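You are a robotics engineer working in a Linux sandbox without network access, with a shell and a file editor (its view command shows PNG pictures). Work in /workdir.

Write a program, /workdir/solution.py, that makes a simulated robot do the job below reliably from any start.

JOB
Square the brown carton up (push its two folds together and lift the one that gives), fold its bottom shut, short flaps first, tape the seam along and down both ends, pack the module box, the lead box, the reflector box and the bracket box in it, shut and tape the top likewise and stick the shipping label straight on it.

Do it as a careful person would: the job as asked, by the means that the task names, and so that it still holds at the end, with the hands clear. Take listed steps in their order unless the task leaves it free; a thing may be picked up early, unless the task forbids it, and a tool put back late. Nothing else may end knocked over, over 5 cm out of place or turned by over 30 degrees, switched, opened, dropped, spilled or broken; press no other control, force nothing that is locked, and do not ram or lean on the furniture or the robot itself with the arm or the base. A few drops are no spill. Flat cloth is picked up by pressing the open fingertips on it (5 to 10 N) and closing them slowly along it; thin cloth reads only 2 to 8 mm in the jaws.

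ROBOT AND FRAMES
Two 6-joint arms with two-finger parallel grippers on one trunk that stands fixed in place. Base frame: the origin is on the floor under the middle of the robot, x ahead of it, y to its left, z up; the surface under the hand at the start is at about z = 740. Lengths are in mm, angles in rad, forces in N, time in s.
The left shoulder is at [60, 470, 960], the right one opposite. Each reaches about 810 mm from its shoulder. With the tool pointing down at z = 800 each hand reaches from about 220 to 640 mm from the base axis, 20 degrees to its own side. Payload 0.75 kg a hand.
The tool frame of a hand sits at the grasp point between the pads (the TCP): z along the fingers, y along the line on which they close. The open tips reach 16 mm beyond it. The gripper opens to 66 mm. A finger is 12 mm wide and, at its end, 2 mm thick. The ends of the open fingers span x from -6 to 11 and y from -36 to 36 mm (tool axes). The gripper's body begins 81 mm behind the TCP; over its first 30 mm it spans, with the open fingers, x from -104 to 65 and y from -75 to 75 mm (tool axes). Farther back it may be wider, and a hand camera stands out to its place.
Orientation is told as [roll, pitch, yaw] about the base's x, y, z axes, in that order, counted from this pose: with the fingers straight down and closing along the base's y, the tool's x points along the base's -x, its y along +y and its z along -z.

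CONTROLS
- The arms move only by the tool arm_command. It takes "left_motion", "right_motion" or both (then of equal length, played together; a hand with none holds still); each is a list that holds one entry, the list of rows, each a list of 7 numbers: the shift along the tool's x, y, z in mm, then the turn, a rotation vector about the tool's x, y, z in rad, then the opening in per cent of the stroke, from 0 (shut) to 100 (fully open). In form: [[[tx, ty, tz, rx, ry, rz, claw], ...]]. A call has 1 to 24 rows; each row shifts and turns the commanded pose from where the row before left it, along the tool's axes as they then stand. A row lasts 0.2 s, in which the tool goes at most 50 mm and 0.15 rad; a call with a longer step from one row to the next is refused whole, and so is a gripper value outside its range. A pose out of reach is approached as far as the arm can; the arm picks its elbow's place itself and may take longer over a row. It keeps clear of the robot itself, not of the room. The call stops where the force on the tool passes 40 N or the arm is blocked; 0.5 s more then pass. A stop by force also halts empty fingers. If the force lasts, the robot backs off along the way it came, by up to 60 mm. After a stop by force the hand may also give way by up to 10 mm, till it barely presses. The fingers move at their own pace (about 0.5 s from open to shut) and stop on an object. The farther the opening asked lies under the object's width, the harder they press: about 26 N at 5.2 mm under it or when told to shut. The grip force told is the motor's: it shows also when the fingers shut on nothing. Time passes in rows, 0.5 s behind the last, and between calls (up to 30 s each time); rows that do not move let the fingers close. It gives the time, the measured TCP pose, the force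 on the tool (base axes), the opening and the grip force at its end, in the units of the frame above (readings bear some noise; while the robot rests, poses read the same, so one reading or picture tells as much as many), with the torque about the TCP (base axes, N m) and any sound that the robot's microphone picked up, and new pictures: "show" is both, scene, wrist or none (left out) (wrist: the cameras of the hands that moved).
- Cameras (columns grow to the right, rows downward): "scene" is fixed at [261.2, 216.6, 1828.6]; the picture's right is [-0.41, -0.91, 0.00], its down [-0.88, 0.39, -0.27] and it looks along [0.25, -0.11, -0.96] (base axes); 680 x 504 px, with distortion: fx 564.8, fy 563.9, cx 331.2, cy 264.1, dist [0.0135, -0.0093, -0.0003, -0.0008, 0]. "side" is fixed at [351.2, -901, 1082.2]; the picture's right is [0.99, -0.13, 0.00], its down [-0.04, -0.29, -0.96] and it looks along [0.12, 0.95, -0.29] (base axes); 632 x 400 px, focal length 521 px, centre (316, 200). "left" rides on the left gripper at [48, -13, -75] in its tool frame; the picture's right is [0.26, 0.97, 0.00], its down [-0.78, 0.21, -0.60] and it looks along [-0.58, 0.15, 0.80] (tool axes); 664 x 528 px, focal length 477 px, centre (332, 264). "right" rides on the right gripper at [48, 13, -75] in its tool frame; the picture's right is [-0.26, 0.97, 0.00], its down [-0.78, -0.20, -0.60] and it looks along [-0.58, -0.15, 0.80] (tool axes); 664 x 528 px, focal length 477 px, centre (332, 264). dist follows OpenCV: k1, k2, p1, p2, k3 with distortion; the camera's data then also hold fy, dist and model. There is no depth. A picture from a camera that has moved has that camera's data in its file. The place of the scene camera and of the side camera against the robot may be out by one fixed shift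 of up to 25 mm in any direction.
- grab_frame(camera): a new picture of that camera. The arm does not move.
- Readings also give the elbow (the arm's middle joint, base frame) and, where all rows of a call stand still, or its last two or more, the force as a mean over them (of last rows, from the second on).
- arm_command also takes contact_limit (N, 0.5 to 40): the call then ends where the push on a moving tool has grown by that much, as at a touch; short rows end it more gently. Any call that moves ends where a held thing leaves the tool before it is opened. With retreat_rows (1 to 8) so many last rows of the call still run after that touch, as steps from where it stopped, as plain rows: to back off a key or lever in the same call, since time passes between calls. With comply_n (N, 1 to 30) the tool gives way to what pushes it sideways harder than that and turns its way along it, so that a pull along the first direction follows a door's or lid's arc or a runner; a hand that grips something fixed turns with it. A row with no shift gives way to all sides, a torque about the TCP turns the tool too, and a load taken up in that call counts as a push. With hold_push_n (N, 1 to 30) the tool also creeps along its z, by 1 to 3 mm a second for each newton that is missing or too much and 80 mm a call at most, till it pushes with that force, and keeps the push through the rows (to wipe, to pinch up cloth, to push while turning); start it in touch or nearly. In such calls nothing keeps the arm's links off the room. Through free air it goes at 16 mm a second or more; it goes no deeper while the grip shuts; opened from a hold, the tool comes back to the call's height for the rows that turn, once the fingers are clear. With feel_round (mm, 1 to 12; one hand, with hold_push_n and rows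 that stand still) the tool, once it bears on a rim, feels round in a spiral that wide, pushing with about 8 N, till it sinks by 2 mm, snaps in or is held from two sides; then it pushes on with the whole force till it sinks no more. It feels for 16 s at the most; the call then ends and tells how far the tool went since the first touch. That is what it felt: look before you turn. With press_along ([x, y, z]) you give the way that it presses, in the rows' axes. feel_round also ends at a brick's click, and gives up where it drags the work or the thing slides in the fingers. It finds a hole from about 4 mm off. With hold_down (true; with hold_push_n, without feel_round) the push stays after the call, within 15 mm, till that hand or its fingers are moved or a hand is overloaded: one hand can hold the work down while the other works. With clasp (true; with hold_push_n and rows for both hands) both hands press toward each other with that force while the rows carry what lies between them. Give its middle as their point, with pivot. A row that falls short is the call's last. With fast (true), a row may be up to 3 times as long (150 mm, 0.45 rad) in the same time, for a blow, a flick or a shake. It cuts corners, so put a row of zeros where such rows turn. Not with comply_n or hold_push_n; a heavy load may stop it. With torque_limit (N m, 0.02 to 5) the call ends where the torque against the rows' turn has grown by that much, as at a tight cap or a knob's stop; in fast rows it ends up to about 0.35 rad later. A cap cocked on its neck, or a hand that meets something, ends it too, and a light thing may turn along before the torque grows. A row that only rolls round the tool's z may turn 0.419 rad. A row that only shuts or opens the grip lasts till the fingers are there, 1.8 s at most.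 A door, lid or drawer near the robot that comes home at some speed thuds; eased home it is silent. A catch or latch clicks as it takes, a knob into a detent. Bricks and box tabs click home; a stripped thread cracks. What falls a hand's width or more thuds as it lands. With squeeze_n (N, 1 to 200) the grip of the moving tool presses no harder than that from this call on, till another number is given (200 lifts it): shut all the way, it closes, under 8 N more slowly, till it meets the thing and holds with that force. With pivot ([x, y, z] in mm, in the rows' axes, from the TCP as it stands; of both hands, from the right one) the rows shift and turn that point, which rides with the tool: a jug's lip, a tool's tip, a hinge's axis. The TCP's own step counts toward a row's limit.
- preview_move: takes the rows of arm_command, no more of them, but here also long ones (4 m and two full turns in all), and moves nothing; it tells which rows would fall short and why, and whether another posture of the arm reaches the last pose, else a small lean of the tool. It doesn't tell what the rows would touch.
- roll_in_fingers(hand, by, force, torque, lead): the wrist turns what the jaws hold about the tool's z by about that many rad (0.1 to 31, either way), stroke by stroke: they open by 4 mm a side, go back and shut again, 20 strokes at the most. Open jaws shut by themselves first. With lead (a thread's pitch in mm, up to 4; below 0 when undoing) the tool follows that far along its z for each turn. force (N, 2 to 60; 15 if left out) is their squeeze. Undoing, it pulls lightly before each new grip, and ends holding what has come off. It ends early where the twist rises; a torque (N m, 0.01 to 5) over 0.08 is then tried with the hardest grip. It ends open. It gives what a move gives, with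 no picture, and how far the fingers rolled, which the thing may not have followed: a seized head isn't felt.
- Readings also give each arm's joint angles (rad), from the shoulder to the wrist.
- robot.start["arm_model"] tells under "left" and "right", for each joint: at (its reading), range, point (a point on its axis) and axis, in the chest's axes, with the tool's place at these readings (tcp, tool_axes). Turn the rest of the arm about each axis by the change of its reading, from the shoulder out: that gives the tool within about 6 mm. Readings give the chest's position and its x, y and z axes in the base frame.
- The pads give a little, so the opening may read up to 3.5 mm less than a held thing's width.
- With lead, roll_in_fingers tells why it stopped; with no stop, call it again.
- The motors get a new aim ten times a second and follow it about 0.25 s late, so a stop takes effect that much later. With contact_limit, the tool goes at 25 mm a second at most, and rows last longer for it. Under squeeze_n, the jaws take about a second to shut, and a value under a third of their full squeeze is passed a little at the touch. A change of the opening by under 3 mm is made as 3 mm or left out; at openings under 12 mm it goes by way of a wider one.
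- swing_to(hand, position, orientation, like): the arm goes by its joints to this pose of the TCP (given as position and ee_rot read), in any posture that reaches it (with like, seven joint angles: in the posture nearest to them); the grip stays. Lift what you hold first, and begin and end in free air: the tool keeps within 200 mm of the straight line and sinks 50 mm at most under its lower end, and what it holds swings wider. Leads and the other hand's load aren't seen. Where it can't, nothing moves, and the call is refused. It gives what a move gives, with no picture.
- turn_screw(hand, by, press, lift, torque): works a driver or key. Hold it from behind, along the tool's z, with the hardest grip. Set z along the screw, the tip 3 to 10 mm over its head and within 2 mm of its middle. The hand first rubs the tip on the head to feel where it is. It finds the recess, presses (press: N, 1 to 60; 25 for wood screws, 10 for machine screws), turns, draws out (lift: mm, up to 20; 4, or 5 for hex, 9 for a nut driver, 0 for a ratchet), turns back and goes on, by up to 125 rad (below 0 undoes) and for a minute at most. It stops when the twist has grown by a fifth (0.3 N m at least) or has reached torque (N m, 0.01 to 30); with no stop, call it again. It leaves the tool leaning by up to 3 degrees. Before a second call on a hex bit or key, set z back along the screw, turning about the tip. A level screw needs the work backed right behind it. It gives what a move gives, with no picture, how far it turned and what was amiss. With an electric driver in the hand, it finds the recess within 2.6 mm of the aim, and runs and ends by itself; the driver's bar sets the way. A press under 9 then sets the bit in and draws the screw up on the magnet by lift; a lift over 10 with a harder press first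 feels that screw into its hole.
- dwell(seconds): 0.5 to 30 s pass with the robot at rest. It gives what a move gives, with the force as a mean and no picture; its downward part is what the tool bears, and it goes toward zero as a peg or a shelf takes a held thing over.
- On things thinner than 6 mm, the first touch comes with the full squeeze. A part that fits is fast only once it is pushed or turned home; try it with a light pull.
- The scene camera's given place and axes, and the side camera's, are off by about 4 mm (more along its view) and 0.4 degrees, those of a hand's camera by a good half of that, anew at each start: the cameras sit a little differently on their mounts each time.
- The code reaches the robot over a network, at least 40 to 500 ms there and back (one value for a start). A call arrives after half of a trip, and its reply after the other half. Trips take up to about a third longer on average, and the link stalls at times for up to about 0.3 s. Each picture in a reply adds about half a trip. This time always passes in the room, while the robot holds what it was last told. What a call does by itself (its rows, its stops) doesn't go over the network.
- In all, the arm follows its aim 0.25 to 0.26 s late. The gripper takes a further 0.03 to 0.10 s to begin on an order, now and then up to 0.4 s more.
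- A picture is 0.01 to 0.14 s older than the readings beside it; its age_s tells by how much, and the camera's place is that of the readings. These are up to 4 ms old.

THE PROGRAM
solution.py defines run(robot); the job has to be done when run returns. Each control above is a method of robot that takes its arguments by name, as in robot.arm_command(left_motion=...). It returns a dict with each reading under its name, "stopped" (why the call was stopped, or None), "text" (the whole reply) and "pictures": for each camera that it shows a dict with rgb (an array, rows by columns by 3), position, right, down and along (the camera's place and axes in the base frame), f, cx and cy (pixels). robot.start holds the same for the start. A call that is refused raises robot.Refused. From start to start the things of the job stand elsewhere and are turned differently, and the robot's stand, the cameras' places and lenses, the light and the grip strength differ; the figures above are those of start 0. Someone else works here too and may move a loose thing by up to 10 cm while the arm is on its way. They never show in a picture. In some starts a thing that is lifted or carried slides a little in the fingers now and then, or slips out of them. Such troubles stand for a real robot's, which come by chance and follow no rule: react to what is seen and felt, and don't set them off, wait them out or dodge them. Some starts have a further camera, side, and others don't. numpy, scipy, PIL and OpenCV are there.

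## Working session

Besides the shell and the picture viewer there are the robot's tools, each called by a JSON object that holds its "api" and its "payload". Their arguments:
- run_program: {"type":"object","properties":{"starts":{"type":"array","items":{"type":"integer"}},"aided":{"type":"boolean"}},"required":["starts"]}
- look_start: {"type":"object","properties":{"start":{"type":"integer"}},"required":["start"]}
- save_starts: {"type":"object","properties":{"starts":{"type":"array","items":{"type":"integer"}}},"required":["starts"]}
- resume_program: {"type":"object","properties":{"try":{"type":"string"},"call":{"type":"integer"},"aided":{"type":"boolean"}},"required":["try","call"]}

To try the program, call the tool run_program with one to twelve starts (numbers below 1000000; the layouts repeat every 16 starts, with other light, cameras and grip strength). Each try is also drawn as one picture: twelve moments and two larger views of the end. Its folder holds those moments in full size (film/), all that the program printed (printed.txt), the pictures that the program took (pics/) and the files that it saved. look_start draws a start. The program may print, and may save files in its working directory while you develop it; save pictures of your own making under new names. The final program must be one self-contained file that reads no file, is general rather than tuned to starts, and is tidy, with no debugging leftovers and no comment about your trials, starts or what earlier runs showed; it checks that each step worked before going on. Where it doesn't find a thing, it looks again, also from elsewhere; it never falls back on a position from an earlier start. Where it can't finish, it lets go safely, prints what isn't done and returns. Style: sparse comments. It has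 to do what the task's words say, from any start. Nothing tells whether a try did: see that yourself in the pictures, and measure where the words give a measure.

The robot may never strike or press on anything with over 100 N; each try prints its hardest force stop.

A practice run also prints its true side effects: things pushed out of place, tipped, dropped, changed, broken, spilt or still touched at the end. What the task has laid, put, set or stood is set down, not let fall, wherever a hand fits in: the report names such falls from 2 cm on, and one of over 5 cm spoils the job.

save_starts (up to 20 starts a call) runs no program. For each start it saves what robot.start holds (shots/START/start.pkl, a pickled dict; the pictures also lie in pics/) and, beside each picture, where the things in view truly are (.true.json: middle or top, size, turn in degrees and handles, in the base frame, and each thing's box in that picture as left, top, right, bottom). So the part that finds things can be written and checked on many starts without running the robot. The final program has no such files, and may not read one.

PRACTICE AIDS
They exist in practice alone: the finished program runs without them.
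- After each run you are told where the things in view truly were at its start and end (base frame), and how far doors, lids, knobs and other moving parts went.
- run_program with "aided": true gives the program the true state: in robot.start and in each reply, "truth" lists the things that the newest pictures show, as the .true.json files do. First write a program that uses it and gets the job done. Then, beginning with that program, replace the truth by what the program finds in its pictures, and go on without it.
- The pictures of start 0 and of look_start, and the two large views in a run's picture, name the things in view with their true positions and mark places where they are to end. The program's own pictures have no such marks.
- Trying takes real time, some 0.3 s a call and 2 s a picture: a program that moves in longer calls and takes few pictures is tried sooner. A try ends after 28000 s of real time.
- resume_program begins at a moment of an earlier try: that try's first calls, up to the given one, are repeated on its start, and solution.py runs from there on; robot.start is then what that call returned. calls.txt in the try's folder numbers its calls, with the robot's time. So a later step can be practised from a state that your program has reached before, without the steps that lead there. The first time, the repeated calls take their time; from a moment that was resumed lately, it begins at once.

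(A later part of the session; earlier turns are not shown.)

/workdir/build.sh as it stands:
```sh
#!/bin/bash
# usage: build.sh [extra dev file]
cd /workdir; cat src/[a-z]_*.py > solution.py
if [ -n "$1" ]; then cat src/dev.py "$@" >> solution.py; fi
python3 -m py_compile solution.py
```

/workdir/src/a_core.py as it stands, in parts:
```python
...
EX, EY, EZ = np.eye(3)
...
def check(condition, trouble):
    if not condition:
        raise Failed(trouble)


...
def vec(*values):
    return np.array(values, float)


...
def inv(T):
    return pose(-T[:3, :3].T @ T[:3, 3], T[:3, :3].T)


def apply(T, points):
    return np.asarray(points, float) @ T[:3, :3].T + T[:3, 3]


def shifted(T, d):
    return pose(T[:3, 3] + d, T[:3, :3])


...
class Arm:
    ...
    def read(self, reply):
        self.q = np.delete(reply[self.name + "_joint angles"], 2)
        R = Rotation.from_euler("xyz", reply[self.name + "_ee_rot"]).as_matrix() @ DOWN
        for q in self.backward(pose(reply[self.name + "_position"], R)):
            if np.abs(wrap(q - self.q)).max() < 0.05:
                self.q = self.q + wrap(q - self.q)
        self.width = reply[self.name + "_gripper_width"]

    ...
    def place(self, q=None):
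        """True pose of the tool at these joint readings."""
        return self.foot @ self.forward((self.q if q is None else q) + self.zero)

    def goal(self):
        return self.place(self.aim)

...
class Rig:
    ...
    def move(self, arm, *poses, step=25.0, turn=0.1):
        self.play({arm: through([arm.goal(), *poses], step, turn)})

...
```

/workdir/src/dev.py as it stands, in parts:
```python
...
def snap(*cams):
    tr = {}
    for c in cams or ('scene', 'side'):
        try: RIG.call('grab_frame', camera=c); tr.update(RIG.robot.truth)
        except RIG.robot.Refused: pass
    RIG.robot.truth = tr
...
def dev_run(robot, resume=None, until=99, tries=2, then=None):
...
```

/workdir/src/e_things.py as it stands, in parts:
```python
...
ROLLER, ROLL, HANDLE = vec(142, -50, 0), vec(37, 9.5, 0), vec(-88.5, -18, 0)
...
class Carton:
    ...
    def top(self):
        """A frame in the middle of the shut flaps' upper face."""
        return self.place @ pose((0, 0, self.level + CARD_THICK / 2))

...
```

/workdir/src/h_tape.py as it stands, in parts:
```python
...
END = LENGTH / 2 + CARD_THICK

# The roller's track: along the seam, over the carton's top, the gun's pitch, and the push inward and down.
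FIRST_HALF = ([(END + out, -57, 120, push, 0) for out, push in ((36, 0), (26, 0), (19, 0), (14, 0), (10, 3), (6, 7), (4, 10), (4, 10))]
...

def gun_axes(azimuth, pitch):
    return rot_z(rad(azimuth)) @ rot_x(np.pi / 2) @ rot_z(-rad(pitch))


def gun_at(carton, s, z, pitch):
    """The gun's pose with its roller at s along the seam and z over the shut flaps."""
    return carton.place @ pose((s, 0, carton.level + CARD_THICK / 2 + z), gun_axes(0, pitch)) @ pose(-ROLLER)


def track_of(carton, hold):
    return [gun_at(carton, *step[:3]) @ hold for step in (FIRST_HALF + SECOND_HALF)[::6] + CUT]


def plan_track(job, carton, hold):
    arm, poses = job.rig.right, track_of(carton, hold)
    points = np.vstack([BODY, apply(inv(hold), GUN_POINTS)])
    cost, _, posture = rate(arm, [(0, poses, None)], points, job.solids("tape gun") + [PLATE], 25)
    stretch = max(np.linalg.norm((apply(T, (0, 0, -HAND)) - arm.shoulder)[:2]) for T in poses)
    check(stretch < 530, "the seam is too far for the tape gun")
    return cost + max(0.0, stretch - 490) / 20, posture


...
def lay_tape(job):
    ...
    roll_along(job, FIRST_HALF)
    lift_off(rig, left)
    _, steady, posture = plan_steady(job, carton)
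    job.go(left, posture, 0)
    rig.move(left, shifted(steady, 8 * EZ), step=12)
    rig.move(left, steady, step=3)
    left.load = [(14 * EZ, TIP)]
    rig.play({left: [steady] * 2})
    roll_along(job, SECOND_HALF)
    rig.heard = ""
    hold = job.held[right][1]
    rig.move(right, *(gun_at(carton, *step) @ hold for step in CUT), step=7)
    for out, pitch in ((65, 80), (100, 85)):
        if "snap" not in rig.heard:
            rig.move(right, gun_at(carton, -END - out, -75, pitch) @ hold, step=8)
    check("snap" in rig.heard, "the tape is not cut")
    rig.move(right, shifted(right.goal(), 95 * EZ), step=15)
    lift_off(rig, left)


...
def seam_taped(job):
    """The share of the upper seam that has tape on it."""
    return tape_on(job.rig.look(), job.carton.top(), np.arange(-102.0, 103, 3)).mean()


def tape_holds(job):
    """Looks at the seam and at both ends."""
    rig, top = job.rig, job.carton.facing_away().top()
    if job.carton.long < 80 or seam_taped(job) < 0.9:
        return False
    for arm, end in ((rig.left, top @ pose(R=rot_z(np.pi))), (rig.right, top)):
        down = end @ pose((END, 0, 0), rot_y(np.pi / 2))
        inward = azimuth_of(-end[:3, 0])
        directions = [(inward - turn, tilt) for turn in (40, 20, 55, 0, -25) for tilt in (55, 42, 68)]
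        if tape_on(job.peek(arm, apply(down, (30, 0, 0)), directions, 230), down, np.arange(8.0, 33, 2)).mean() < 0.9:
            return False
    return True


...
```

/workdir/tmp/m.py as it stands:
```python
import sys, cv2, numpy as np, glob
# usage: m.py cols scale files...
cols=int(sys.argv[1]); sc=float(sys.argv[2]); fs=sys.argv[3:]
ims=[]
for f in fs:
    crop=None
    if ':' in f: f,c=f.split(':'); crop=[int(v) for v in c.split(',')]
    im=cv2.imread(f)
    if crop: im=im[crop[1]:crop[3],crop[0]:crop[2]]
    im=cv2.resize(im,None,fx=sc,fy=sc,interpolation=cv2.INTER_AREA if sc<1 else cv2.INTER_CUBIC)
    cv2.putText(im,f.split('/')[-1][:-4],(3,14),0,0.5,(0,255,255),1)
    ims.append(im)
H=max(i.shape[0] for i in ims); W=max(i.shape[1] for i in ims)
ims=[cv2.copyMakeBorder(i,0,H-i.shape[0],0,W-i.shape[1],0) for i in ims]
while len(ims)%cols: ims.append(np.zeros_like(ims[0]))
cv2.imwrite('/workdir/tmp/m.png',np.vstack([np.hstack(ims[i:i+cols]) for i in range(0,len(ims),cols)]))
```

{"api": "resume_program", "payload": {"try": "069_start13", "call": 698, "aided": true}}

```text
start 13: the program ran to its end; ended at 1995 s after 157 calls; force stops 1, the hardest at 40 N; side effects: wp gun is still touched; picture: runs/070_start13/film.png
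truly, at the start (base frame, mm): brown carton middle [425.0, 55.0, 742.0], turned -90.0 degrees; module box middle [305.0, 272.0, 758.0], turned -105.0 degrees; brown carton inside top [380.0, 55.0, 818.0], turned -90.0 degrees; lead box middle [445.0, 244.0, 755.0], turned 174.0 degrees; reflector box middle [401.0, 463.0, 751.0], turned 10.0 degrees; bracket box middle [419.0, -461.0, 756.0], turned 79.0 degrees; shipping label middle [555.0, 270.0, 815.0], turned -90.0 degrees; brown carton back bottom flap middle [336.0, -95.0, 751.0], turned to 0.0 degrees (shut 90.0, open 0.0); brown carton front bottom flap middle [336.0, 55.0, 742.0], turned to 0.0 degrees (shut 90.0, open 0.0); brown carton right bottom flap middle [340.0, -130.0, 744.0], turned to -0.0 degrees (shut 90.0, open 0.0); brown carton left bottom flap middle [340.0, 90.0, 748.0], turned to 0.0 degrees (shut 90.0, open 0.0); label feeder middle [581.0, 270.0, 777.0], turned -90.0 degrees; brown carton back wall middle [425.0, -95.0, 751.0], turned to 178.0 degrees (shut 90.0, open 0.0); brown carton right wall middle [425.0, -130.0, 744.0], turned to 2.0 degrees (shut 90.0, open 0.0); brown carton left wall middle [425.0, 90.0, 748.0], turned to 2.0 degrees (shut 90.0, open 0.0); brown carton back top flap middle [514.0, -95.0, 751.0], turned to 0.0 degrees (shut 90.0, open 0.0)
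truly, at the end (base frame, mm): brown carton middle [355.0, -71.0, 792.0], turned 140.0 degrees; module box middle [437.0, 19.0, 765.0], turned -40.0 degrees; brown carton inside top [404.0, -12.0, 748.0], turned 140.0 degrees; lead box middle [380.0, -38.0, 758.0], turned 50.0 degrees; reflector box middle [383.0, -33.0, 784.0], turned 51.0 degrees; bracket box middle [386.0, -35.0, 811.0], turned -130.0 degrees; shipping label middle [555.0, 270.0, 815.0], turned -90.0 degrees; red tape gun middle [361.0, -33.0, 1084.0], turned -41.0 degrees; brown carton right top flap middle [347.0, 35.0, 839.0], turned to 89.7 degrees (shut 90.0, open 0.0); brown carton right wall middle [318.0, 60.0, 792.0], turned to 90.0 degrees (shut 90.0, open 0.0); brown carton front top flap middle [379.0, -41.0, 843.0], turned to 90.0 degrees (shut 90.0, open 0.0); brown carton back top flap middle [429.0, 18.0, 843.0], turned to 90.0 degrees (shut 90.0, open 0.0); brown carton right bottom flap middle [347.0, 35.0, 745.0], turned to 89.7 degrees (shut 90.0, open 0.0); brown carton back wall middle [453.0, 47.0, 792.0], turned to 90.0 degrees (shut 90.0, open 0.0); brown carton left top flap middle [460.0, -59.0, 839.0], turned to 89.7 degrees (shut 90.0, open 0.0); brown carton front bottom flap middle [379.0, -41.0, 742.0], turned to 90.0 degrees (shut 90.0, open 0.0)
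truly, parts that move: brown carton back bottom flap turns from 90 (shut) to 0 (open) degrees: 0 at the start, 0 to 90.1 on the way, 90 at the end; brown carton front bottom flap turns from 90 (shut) to 0 (open) degrees: 0 at the start, 0 to 90 on the way, 90 at the end; brown carton right bottom flap turns from 90 (shut) to 0 (open) degrees: -0 at the start, -0 to 89.7 on the way, 89.7 at the end; brown carton left bottom flap turns from 90 (shut) to 0 (open) degrees: 0 at the start, 0 to 89.7 on the way, 89.7 at the end; brown carton back wall turns from 90 (shut) to 0 (open) degrees: 178 at the start, 89.9 to 178 on the way, 90 at the end; brown carton right wall turns from 90 (shut) to 0 (open) degrees: 2 at the start, 2 to 90.1 on the way, 90 at the end; brown carton left wall turns from 90 (shut) to 0 (open) degrees: 2 at the start, 2 to 90.1 on the way, 90 at the end; brown carton back top flap turns from 90 (shut) to 0 (open) degrees: 0 at the start, -57.5 to 90.3 on the way, 90 at the end
2]))
  no snap till [77.1  1.4 16.7]
  no snap till [68.4 -3.1 18.9]
   #781 arm_command: stopped in row 2 (right hand): the arm was blocked (hand on the other arm); the commanded pose is now the measured one | STOPPED stopped in row 2 (right hand): the arm was blocked (hand on the other a
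tape seam: stopped in row 2 (right hand): the arm was blocked (hand on the other arm); the commanded pose is now the measured one
   #783 arm_command: heard: snap
  survey [787] [403.  -9.] az -40 103 th 90 short 88 long 65 | true [403. -10. 792.] az -40 axis [  0   0 100] th 90 bt=90 fb=90 ft=90 lt=90 rt=90
  glance [793] | true [403. -10. 792.] az -40 axis [  0   0 100] th 90 bt=90 fb=90 ft=90 lt=90 rb=90 rt=90
== ck_ready: call 797 t 1902 cpu 4
B slow forward, pitch 85
   #800 arm_command: heard: rip, rip
stuck (array([82.9, -2.3,  8.9]), array([ 1.3, -0.4,  4.2]))
  no snap till [83.3  0.3 17.2]
  no snap till [11.3 -1.2 18.4]
   #819 arm_command: heard: snap
  SNAP at [ 9.6  0.3 64.5] pitch 85.0
A slow up
   #821 arm_command: heard: rip, rip
stuck (array([65.8, -2.1,  7.4]), array([ 2.4, -0.9,  3.7]))
  no snap till [63.5  1.6 68. ]
   #834 arm_command: heard: snap
  SNAP at [63.1  1.7 98.9] pitch 85.0
C fast forward, pitch 50
   #836 arm_command: heard: rip, rip
stuck (array([78.5,  0.6,  9.3]), array([-0.9, -0.7,  3.8]))
  no snap till [76.9  2.  17.3]
  no snap till [66.7 -1.8 19. ]
   #849 arm_command: stopped in row 2 (left hand): the force on the tool passed its limit at 40 N (the readings are from after the stop) (hand on the other arm); the commanded pose is now the measured one | STOPPED stoppe
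tape seam: stopped in row 2 (left hand): the force on the tool passed its limit at 40 N (the readings are from after the stop) (hand on the other arm); the commanded pose is now the measured one
   #850 arm_command: stopped in row 8 (left hand): the arm was blocked (hand on the other arm); the commanded pose is now the measured one | STOPPED stopped in row 8 (left hand): the arm was blocked (hand on the other arm
   #852 arm_command: heard: snap
GAVE UP stopped in row 2 (left hand): the force on the tool passed its limit at 40 N (the readings are from after the stop) (hand on the other arm); the commanded pose is now the measured one ['tape_seam:2090', 'lay_tape:2033', 'roll_along:2469', 'free:2456', 'roll_along:2007', 'play:333']
== ck_failed: call 852 t 1995 cpu 5
end [854] | true [404. -12. 792.] az -40 axis [  0   0 100] th 90 bt=90 fb=90 ft=90 lt=90 rb=90 rt=90
```

```bash
cd /workdir && python - <<'E'
s=open('src/h_tape.py').read()
old=s[s.index("# The roller's track"):s.index("def gun_axes")]
new='''

def stretch(*keys):
    """Rows from key to key; each key ends with the number of rows that lead to it."""
    return [keys[0][:-1]] + [row for a, b in zip(keys, keys[1:]) for row in np.linspace(a[:-1], b[:-1], b[-1] + 1)[1:]]


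# The roller's track: along the seam, over the carton's top, the gun's pitch, and the push along and down.
# The push is eased before each edge, or the roller would jump and tear the tape.
FIRST_HALF = stretch((END + 36, -57, 120, 0, 0, 0), (END + 14, -57, 120, 0, 0, 3), (END + 4, -57, 120, 10, 0, 4),
                     (END + 4, -57, 120, 10, 0, 1), (END + 4, -16, 108, 10, 0, 9), (END + 9, -3, 98, 0, 0, 5),
                     (END + 9, 14, 92, 0, 0, 4), (END - 4, 16, 88, 0, 0, 3), (END - 6, 10, 85, 0, 6, 3), (0, 10, 85, 0, 6, 18))
SECOND_HALF = stretch((-5, 10, 83, 0, 6, 0), (-END, 10, 36, 0, 6, 20), (-END - 4, 10, 34, 0, 0, 2), (-END - 24, 9, 32, 0, 0, 5),
                      (-END - 22, -10, 32, 0, 0, 4), (-END - 4, -12, 32, -9, 0, 4), (-END - 4, -58, 32, -9, 0, 12))
CUT = stretch((-END - 4, -58, 32, -9, 0, 0), (-END - 6, -66, 52, -4, 0, 8), (-END - 20, -64, 58, 0, 0, 4), (-END - 45, -62, 68, 0, 0, 4))


'''
s=s.replace("\n"+old,new)
s=s.replace("(FIRST_HALF + SECOND_HALF)[::6] + CUT]","(FIRST_HALF + SECOND_HALF + CUT)[::6] + CUT[-1:]]")
s=s.replace("    stretch = max(np.linalg.norm(","    reach = max(np.linalg.norm(").replace("check(stretch < 530","check(reach < 530").replace("max(0.0, stretch - 490)","max(0.0, reach - 490)")
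old=s[s.index("    roll_along(job, SECOND_HALF)"):s.index("    rig.move(right, shifted(right.goal(), 95 * EZ), step=15)")]
new='''    rig.heard = ""
    roll_along(job, SECOND_HALF + CUT)
    for out, pitch in ((65, 80), (105, 85)):
        if "snap" not in rig.heard:
            rig.move(right, gun_at(carton, -END - out, -70, pitch) @ job.held[right][1], step=8)
    check("snap" in rig.heard, "the tape is not cut")
'''
s=s.replace(old,new)
s=s.replace("    if job.carton.long < 80 or seam_taped(job) < 0.9:","    if seam_taped(job) < 0.9:")
open('src/h_tape.py','w').write(s)
E
cat > tmp/x1.py <<'E'
_roll = roll_along
def gun_truth(job):
    snap('side'); t = RIG.robot.truth.get('red tape gun'); top = inv(job.carton.top())
    E = top @ RIG.right.place() @ inv(job.held[RIG.right][1]); out = f'roller {apply(E, ROLLER)} pitch {np.degrees(np.arctan2(-E[2, 0], E[0, 0])):.0f}'
    if t and t.get('handles'):
        c = apply(top, t['centre']); d = c - apply(top, t['handles'][0]); p = np.degrees(np.arctan2(-d[2], d[0])) + 10.3
        out += f' true pitch {p:.0f} roller {c + gun_axes(0, p) @ ROLLER}'
    return out + f" F {job.carton.place[:3, :3].T @ RIG.robot.last['right_contact_force']}"
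def roll_along(job, steps):
    cuts = (1, 9, 18, 23, 27, 33, 99) if steps[0][0] > 0 else (21, 32, 36, 42, 48, 53, 57, 61, 99)
    for a, b in zip((0, *cuts), cuts):
        _roll(job, steps[a:b]); print('  ', vec(*steps[a:b][-1]), gun_truth(job))
def run(robot): dev_run(robot, '069_start13/ck_16_fold_long_flaps.pkl', until=17, tries=1)
E
./build.sh tmp/x1.py
```

```text
(no output)
```

{"api": "resume_program", "payload": {"try": "069_start13", "call": 698, "aided": true}}

```text
start 13: the program ran to its end; ended at 1877 s after 102 calls; force stops 0; side effects: none; picture: runs/071_start13/film.png
truly, at the start (base frame, mm): brown carton middle [425.0, 55.0, 742.0], turned -90.0 degrees; module box middle [305.0, 272.0, 758.0], turned -105.0 degrees; brown carton inside top [380.0, 55.0, 818.0], turned -90.0 degrees; lead box middle [445.0, 244.0, 755.0], turned 174.0 degrees; reflector box middle [401.0, 463.0, 751.0], turned 10.0 degrees; bracket box middle [419.0, -461.0, 756.0], turned 79.0 degrees; shipping label middle [555.0, 270.0, 815.0], turned -90.0 degrees; brown carton back bottom flap middle [336.0, -95.0, 751.0], turned to 0.0 degrees (shut 90.0, open 0.0); brown carton front bottom flap middle [336.0, 55.0, 742.0], turned to 0.0 degrees (shut 90.0, open 0.0); brown carton right bottom flap middle [340.0, -130.0, 744.0], turned to -0.0 degrees (shut 90.0, open 0.0); brown carton left bottom flap middle [340.0, 90.0, 748.0], turned to 0.0 degrees (shut 90.0, open 0.0); label feeder middle [581.0, 270.0, 777.0], turned -90.0 degrees; brown carton back wall middle [425.0, -95.0, 751.0], turned to 178.0 degrees (shut 90.0, open 0.0); brown carton right wall middle [425.0, -130.0, 744.0], turned to 2.0 degrees (shut 90.0, open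 0.0); brown carton left wall middle [425.0, 90.0, 748.0], turned to 2.0 degrees (shut 90.0, open 0.0); brown carton back top flap middle [514.0, -95.0, 751.0], turned to 0.0 degrees (shut 90.0, open 0.0)
truly, at the end (base frame, mm): brown carton middle [353.0, -69.0, 792.0], turned 140.0 degrees; reflector box middle [382.0, -31.0, 784.0], turned 51.0 degrees; shipping label middle [555.0, 270.0, 815.0], turned -90.0 degrees; brown carton right wall middle [317.0, 61.0, 792.0], turned to 90.1 degrees (shut 90.0, open 0.0); brown carton left wall middle [489.0, -82.0, 792.0], turned to 90.1 degrees (shut 90.0, open 0.0); brown carton right top flap middle [346.0, 37.0, 839.0], turned to 90.0 degrees (shut 90.0, open 0.0); red tape gun middle [470.0, -304.0, 769.0], turned 0.0 degrees; brown carton left top flap middle [459.0, -57.0, 839.0], turned to 90.0 degrees (shut 90.0, open 0.0); brown carton front top flap middle [378.0, -40.0, 843.0], turned to 90.2 degrees (shut 90.0, open 0.0); brown carton back top flap middle [428.0, 19.0, 843.0], turned to 90.3 degrees (shut 90.0, open 0.0); brown carton back wall middle [452.0, 49.0, 792.0], turned to 89.9 degrees (shut 90.0, open 0.0); brown carton front bottom flap middle [378.0, -40.0, 742.0], turned to 90.0 degrees (shut 90.0, open 0.0); label feeder middle [581.0, 270.0, 777.0], turned -90.0 degrees; leaflet middle [814.0, -50.0, 873.0], turned -90.0 degrees
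truly, parts that move: brown carton back bottom flap turns from 90 (shut) to 0 (open) degrees: 0 at the start, 0 to 0 on the way, 0 at the end; brown carton front bottom flap turns from 90 (shut) to 0 (open) degrees: 0 at the start, 0 to 90 on the way, 90 at the end; brown carton right bottom flap turns from 90 (shut) to 0 (open) degrees: -0 at the start, -0 to -0 on the way, -0 at the end; brown carton left bottom flap turns from 90 (shut) to 0 (open) degrees: 0 at the start, 0 to 89.7 on the way, 89.7 at the end; brown carton back wall turns from 90 (shut) to 0 (open) degrees: 178 at the start, 89.9 to 178 on the way, 89.9 at the end; brown carton right wall turns from 90 (shut) to 0 (open) degrees: 2 at the start, 2 to 90.1 on the way, 90.1 at the end; brown carton left wall turns from 90 (shut) to 0 (open) degrees: 2 at the start, 2 to 90.1 on the way, 90.1 at the end; brown carton back top flap turns from 90 (shut) to 0 (open) degrees: 0 at the start, 0 to 90.3 on the way, 90.3 at the end
heard: rip, snap, rip
   [117.4 -16.  108.   10.    0. ] roller [102.7  -1.5 -19.8] pitch 109 true pitch 102 roller [127.2   1.6 -30.5] F [ 9.1  8.6 -8.4]
   [122.4  -3.   98.    0.    0. ] roller [122.1  -1.3  -5.8] pitch 98 true pitch 97 roller [127.3  -0.3  -8.1] F [ 4.8  8.6 -8.9]
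   [122.4  14.   92.    0.    0. ] roller [120.2  -0.2  10.9] pitch 92 true pitch 91 roller [127.2   0.4   8.5] F [ 4.9  9.6 -8.2]
   #737 arm_command: heard: rip
   [107.4  10.   85.    0.    6. ] roller [117.2  -2.4   6.1] pitch 84 true pitch 82 roller [123.6  -2.2   3.3] F [4.6 6.2 1. ]
   #739 arm_command: heard: rip, rip
   [ 0. 10. 85.  0.  6.] roller [ 7.8 -3.4  9.4] pitch 83 true pitch 63 roller [75.5 -1.5 11.3] F [ 1.8 -1.4  1.8]
   #741 arm_command: heard: rip
   #746 swing_to: heard: rip
   #749 arm_command: heard: rip
   #752 arm_command: heard: rip, rip, rip
   [-113.4   10.    36.     0.     6. ] roller [-108.2   -1.    10.5] pitch 35 true pitch 33 roller [-101.8   -0.5   13.1] F [ 6.3 -6.6  2.7]
   [-135.4  -10.    32.     0.     0. ] roller [-136.6   -1.1  -12.9] pitch 33 true pitch 33 roller [-132.7   -1.   -14. ] F [-0.2 -0.1 -1. ]
   #756 arm_command: heard: rip
   [-117.4  -12.    32.    -9.     0. ] roller [-107.6    0.3  -14.9] pitch 32 true pitch 41 roller [-123.     2.1  -34.9] F [-12.4   9.1  -9. ]
   #758 arm_command: heard: rip, snap, rip
   [-117.4  -35.    32.    -9.     0. ] roller [-105.8    2.   -35.4] pitch 32 true pitch 41 roller [-124.6    3.5  -56.8] F [ 0.4 -7.1  0.2]
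   #760 arm_command: heard: rip
   [-117.4  -58.    32.    -9.     0. ] roller [-105.5    1.9  -59.2] pitch 32 true pitch 42 roller [-125.1    2.7  -81.5] F [ 0.6 -8.1 -0.2]
   [-118.4  -62.    42.    -6.5    0. ] roller [-109.7    1.   -59.7] pitch 41 true pitch 50 roller [-131.     0.8  -78.3] F [-11.1   8.2  -8.7]
   [-119.4  -66.    52.    -4.     0. ] roller [-120.1    3.4  -60.2] pitch 52 true pitch 61 roller [-144.9    0.2  -73.7] F [-9.1  7.2 -6.8]
   [-133.4  -64.    58.     0.     0. ] roller [-134.6    0.   -66.7] pitch 58 true pitch 65 roller [-153.    -0.1  -76.2] F [ -6.5   8.2 -10.2]
   [-158.4  -62.    68.     0.     0. ] roller [-157.3   -0.7  -65.9] pitch 68 true pitch 71 roller [-162.6    0.2  -70.9] F [-5.2  7.5 -9.5]
   #770 arm_command: heard: snap
   #773 swing_to REFUSED it found no way there; nothing moved
  survey [786] [403.  -9.] az -40 103 th 90 short 88 long 65 | true [([353.0, -69.0, 792.0], 140.0, 90)]
== ck_17_tape_seam: call 798 t 1877 cpu 3
```

```bash
cd /workdir && head -22 runs/071_start13/printed.txt | cut -c1-200
```

```text
  survey [705] [402.  -9.] az -40 103 th 90 short 88 long 48 | true [([353.0, -69.0, 792.0], 140.0, 90)]
  glance [709] | true [402. -10. 792.] az -40 axis [  0   0 100] th 90 bt=50 fb=90 ft=49 lb=90 lt=87 rt=87
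  glance [720] | true [402. -10. 792.] az -40 axis [  0   0 100] th 90 bt=50 fb=90 ft=49 lb=90 lt=87 rt=87
   #724 swing_to REFUSED it found no way there; nothing moved
   [149.4 -57.  120.    0.    0. ] roller [148.2  -1.2 -57.2] pitch 120 true pitch 120 roller [151.9  -0.7 -56.4] F [ 0.2  2.  -1.2]
   #729 arm_command: heard: rip
   [117.4 -57.  120.   10.    0. ] roller [107.9  -0.2 -58.5] pitch 120 true pitch 114 roller [127.6   2.  -71.6] F [10.4  8.5 -9.7]
   #731 arm_command: heard: rip, snap, rip
   [117.4 -16.  108.   10.    0. ] roller [102.7  -1.5 -19.8] pitch 109 true pitch 102 roller [127.2   1.6 -30.5] F [ 9.1  8.6 -8.4]
   [122.4  -3.   98.    0.    0. ] roller [122.1  -1.3  -5.8] pitch 98 true pitch 97 roller [127.3  -0.3  -8.1] F [ 4.8  8.6 -8.9]
   [122.4  14.   92.    0.    0. ] roller [120.2  -0.2  10.9] pitch 92 true pitch 91 roller [127.2   0.4   8.5] F [ 4.9  9.6 -8.2]
   #737 arm_command: heard: rip
   [107.4  10.   85.    0.    6. ] roller [117.2  -2.4   6.1] pitch 84 true pitch 82 roller [123.6  -2.2   3.3] F [4.6 6.2 1. ]
   #739 arm_command: heard: rip, rip
   [ 0. 10. 85.  0.  6.] roller [ 7.8 -3.4  9.4] pitch 83 true pitch 63 roller [75.5 -1.5 11.3] F [ 1.8 -1.4  1.8]
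   #741 arm_command: heard: rip
   #746 swing_to: heard: rip
   #749 arm_command: heard: rip
   #752 arm_command: heard: rip, rip, rip
   [-113.4   10.    36.     0.     6. ] roller [-108.2   -1.    10.5] pitch 35 true pitch 33 roller [-101.8   -0.5   13.1] F [ 6.3 -6.6  2.7]
   [-135.4  -10.    32.     0.     0. ] roller [-136.6   -1.1  -12.9] pitch 33 true pitch 33 roller [-132.7   -1.   -14. ] F [-0.2 -0.1 -1. ]
   #756 arm_command: heard: rip
```

```bash
cd /workdir && P=runs/071_start13/pics; ls $P | grep png | tr '\n' ' '; python tmp/m.py 2 1.3 $(ls $P/*_left.png | tail -1):80,60,560,480 $(ls $P/*_right.png | tail -1):80,60,560,480
```

```text
780_scene.png 784_scene.png 795_scene.png 804_side.png 806_side.png 808_side.png 810_side.png 812_side.png 814_side.png 816_side.png 829_side.png 831_side.png 833_side.png 835_side.png 837_side.png 839_side.png 841_side.png 843_side.png 845_side.png 864_scene.png 865_scene.png 871_left.png 876_right.png 
```

View /workdir/tmp/m.png

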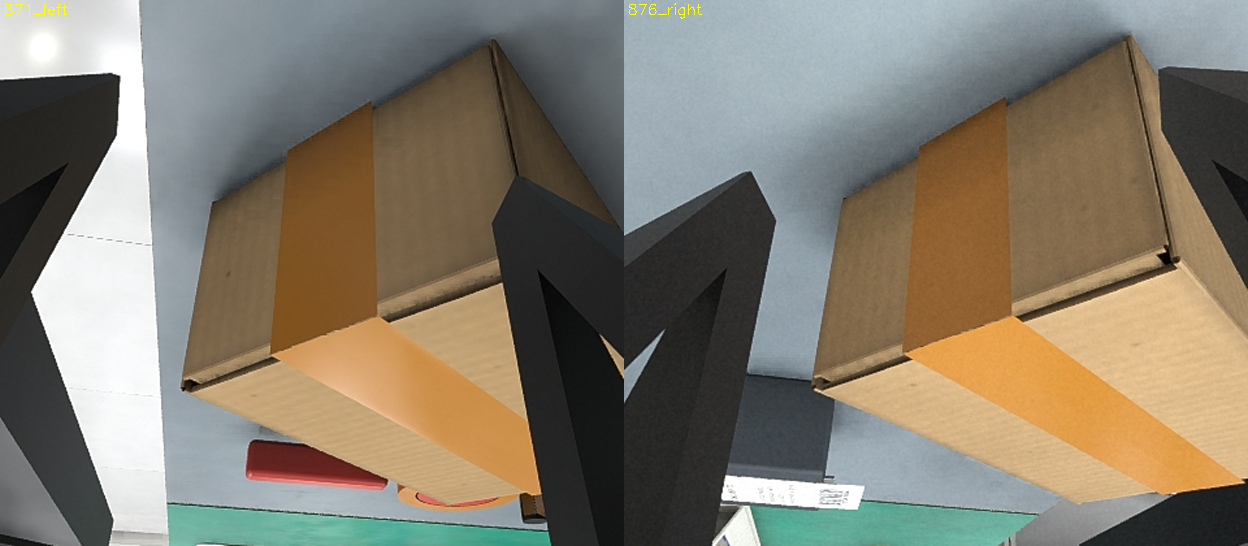

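```bash
cd /workdir && ls && wc -l src/*.py
```

```text
__pycache__
build.sh
old
pics
rs.sh
runs
shots
solution.py
src
start0
tmp
   371 src/a_core.py
   269 src/b_room.py
   199 src/c_vision.py
   177 src/d_calib.py
   101 src/dev.py
   325 src/e_things.py
   298 src/f_square.py
   248 src/g_flaps.py
   207 src/h_tape.py
   178 src/i_pack.py
     6 src/j_label.py
    63 src/k_run.py
  2442 total
```

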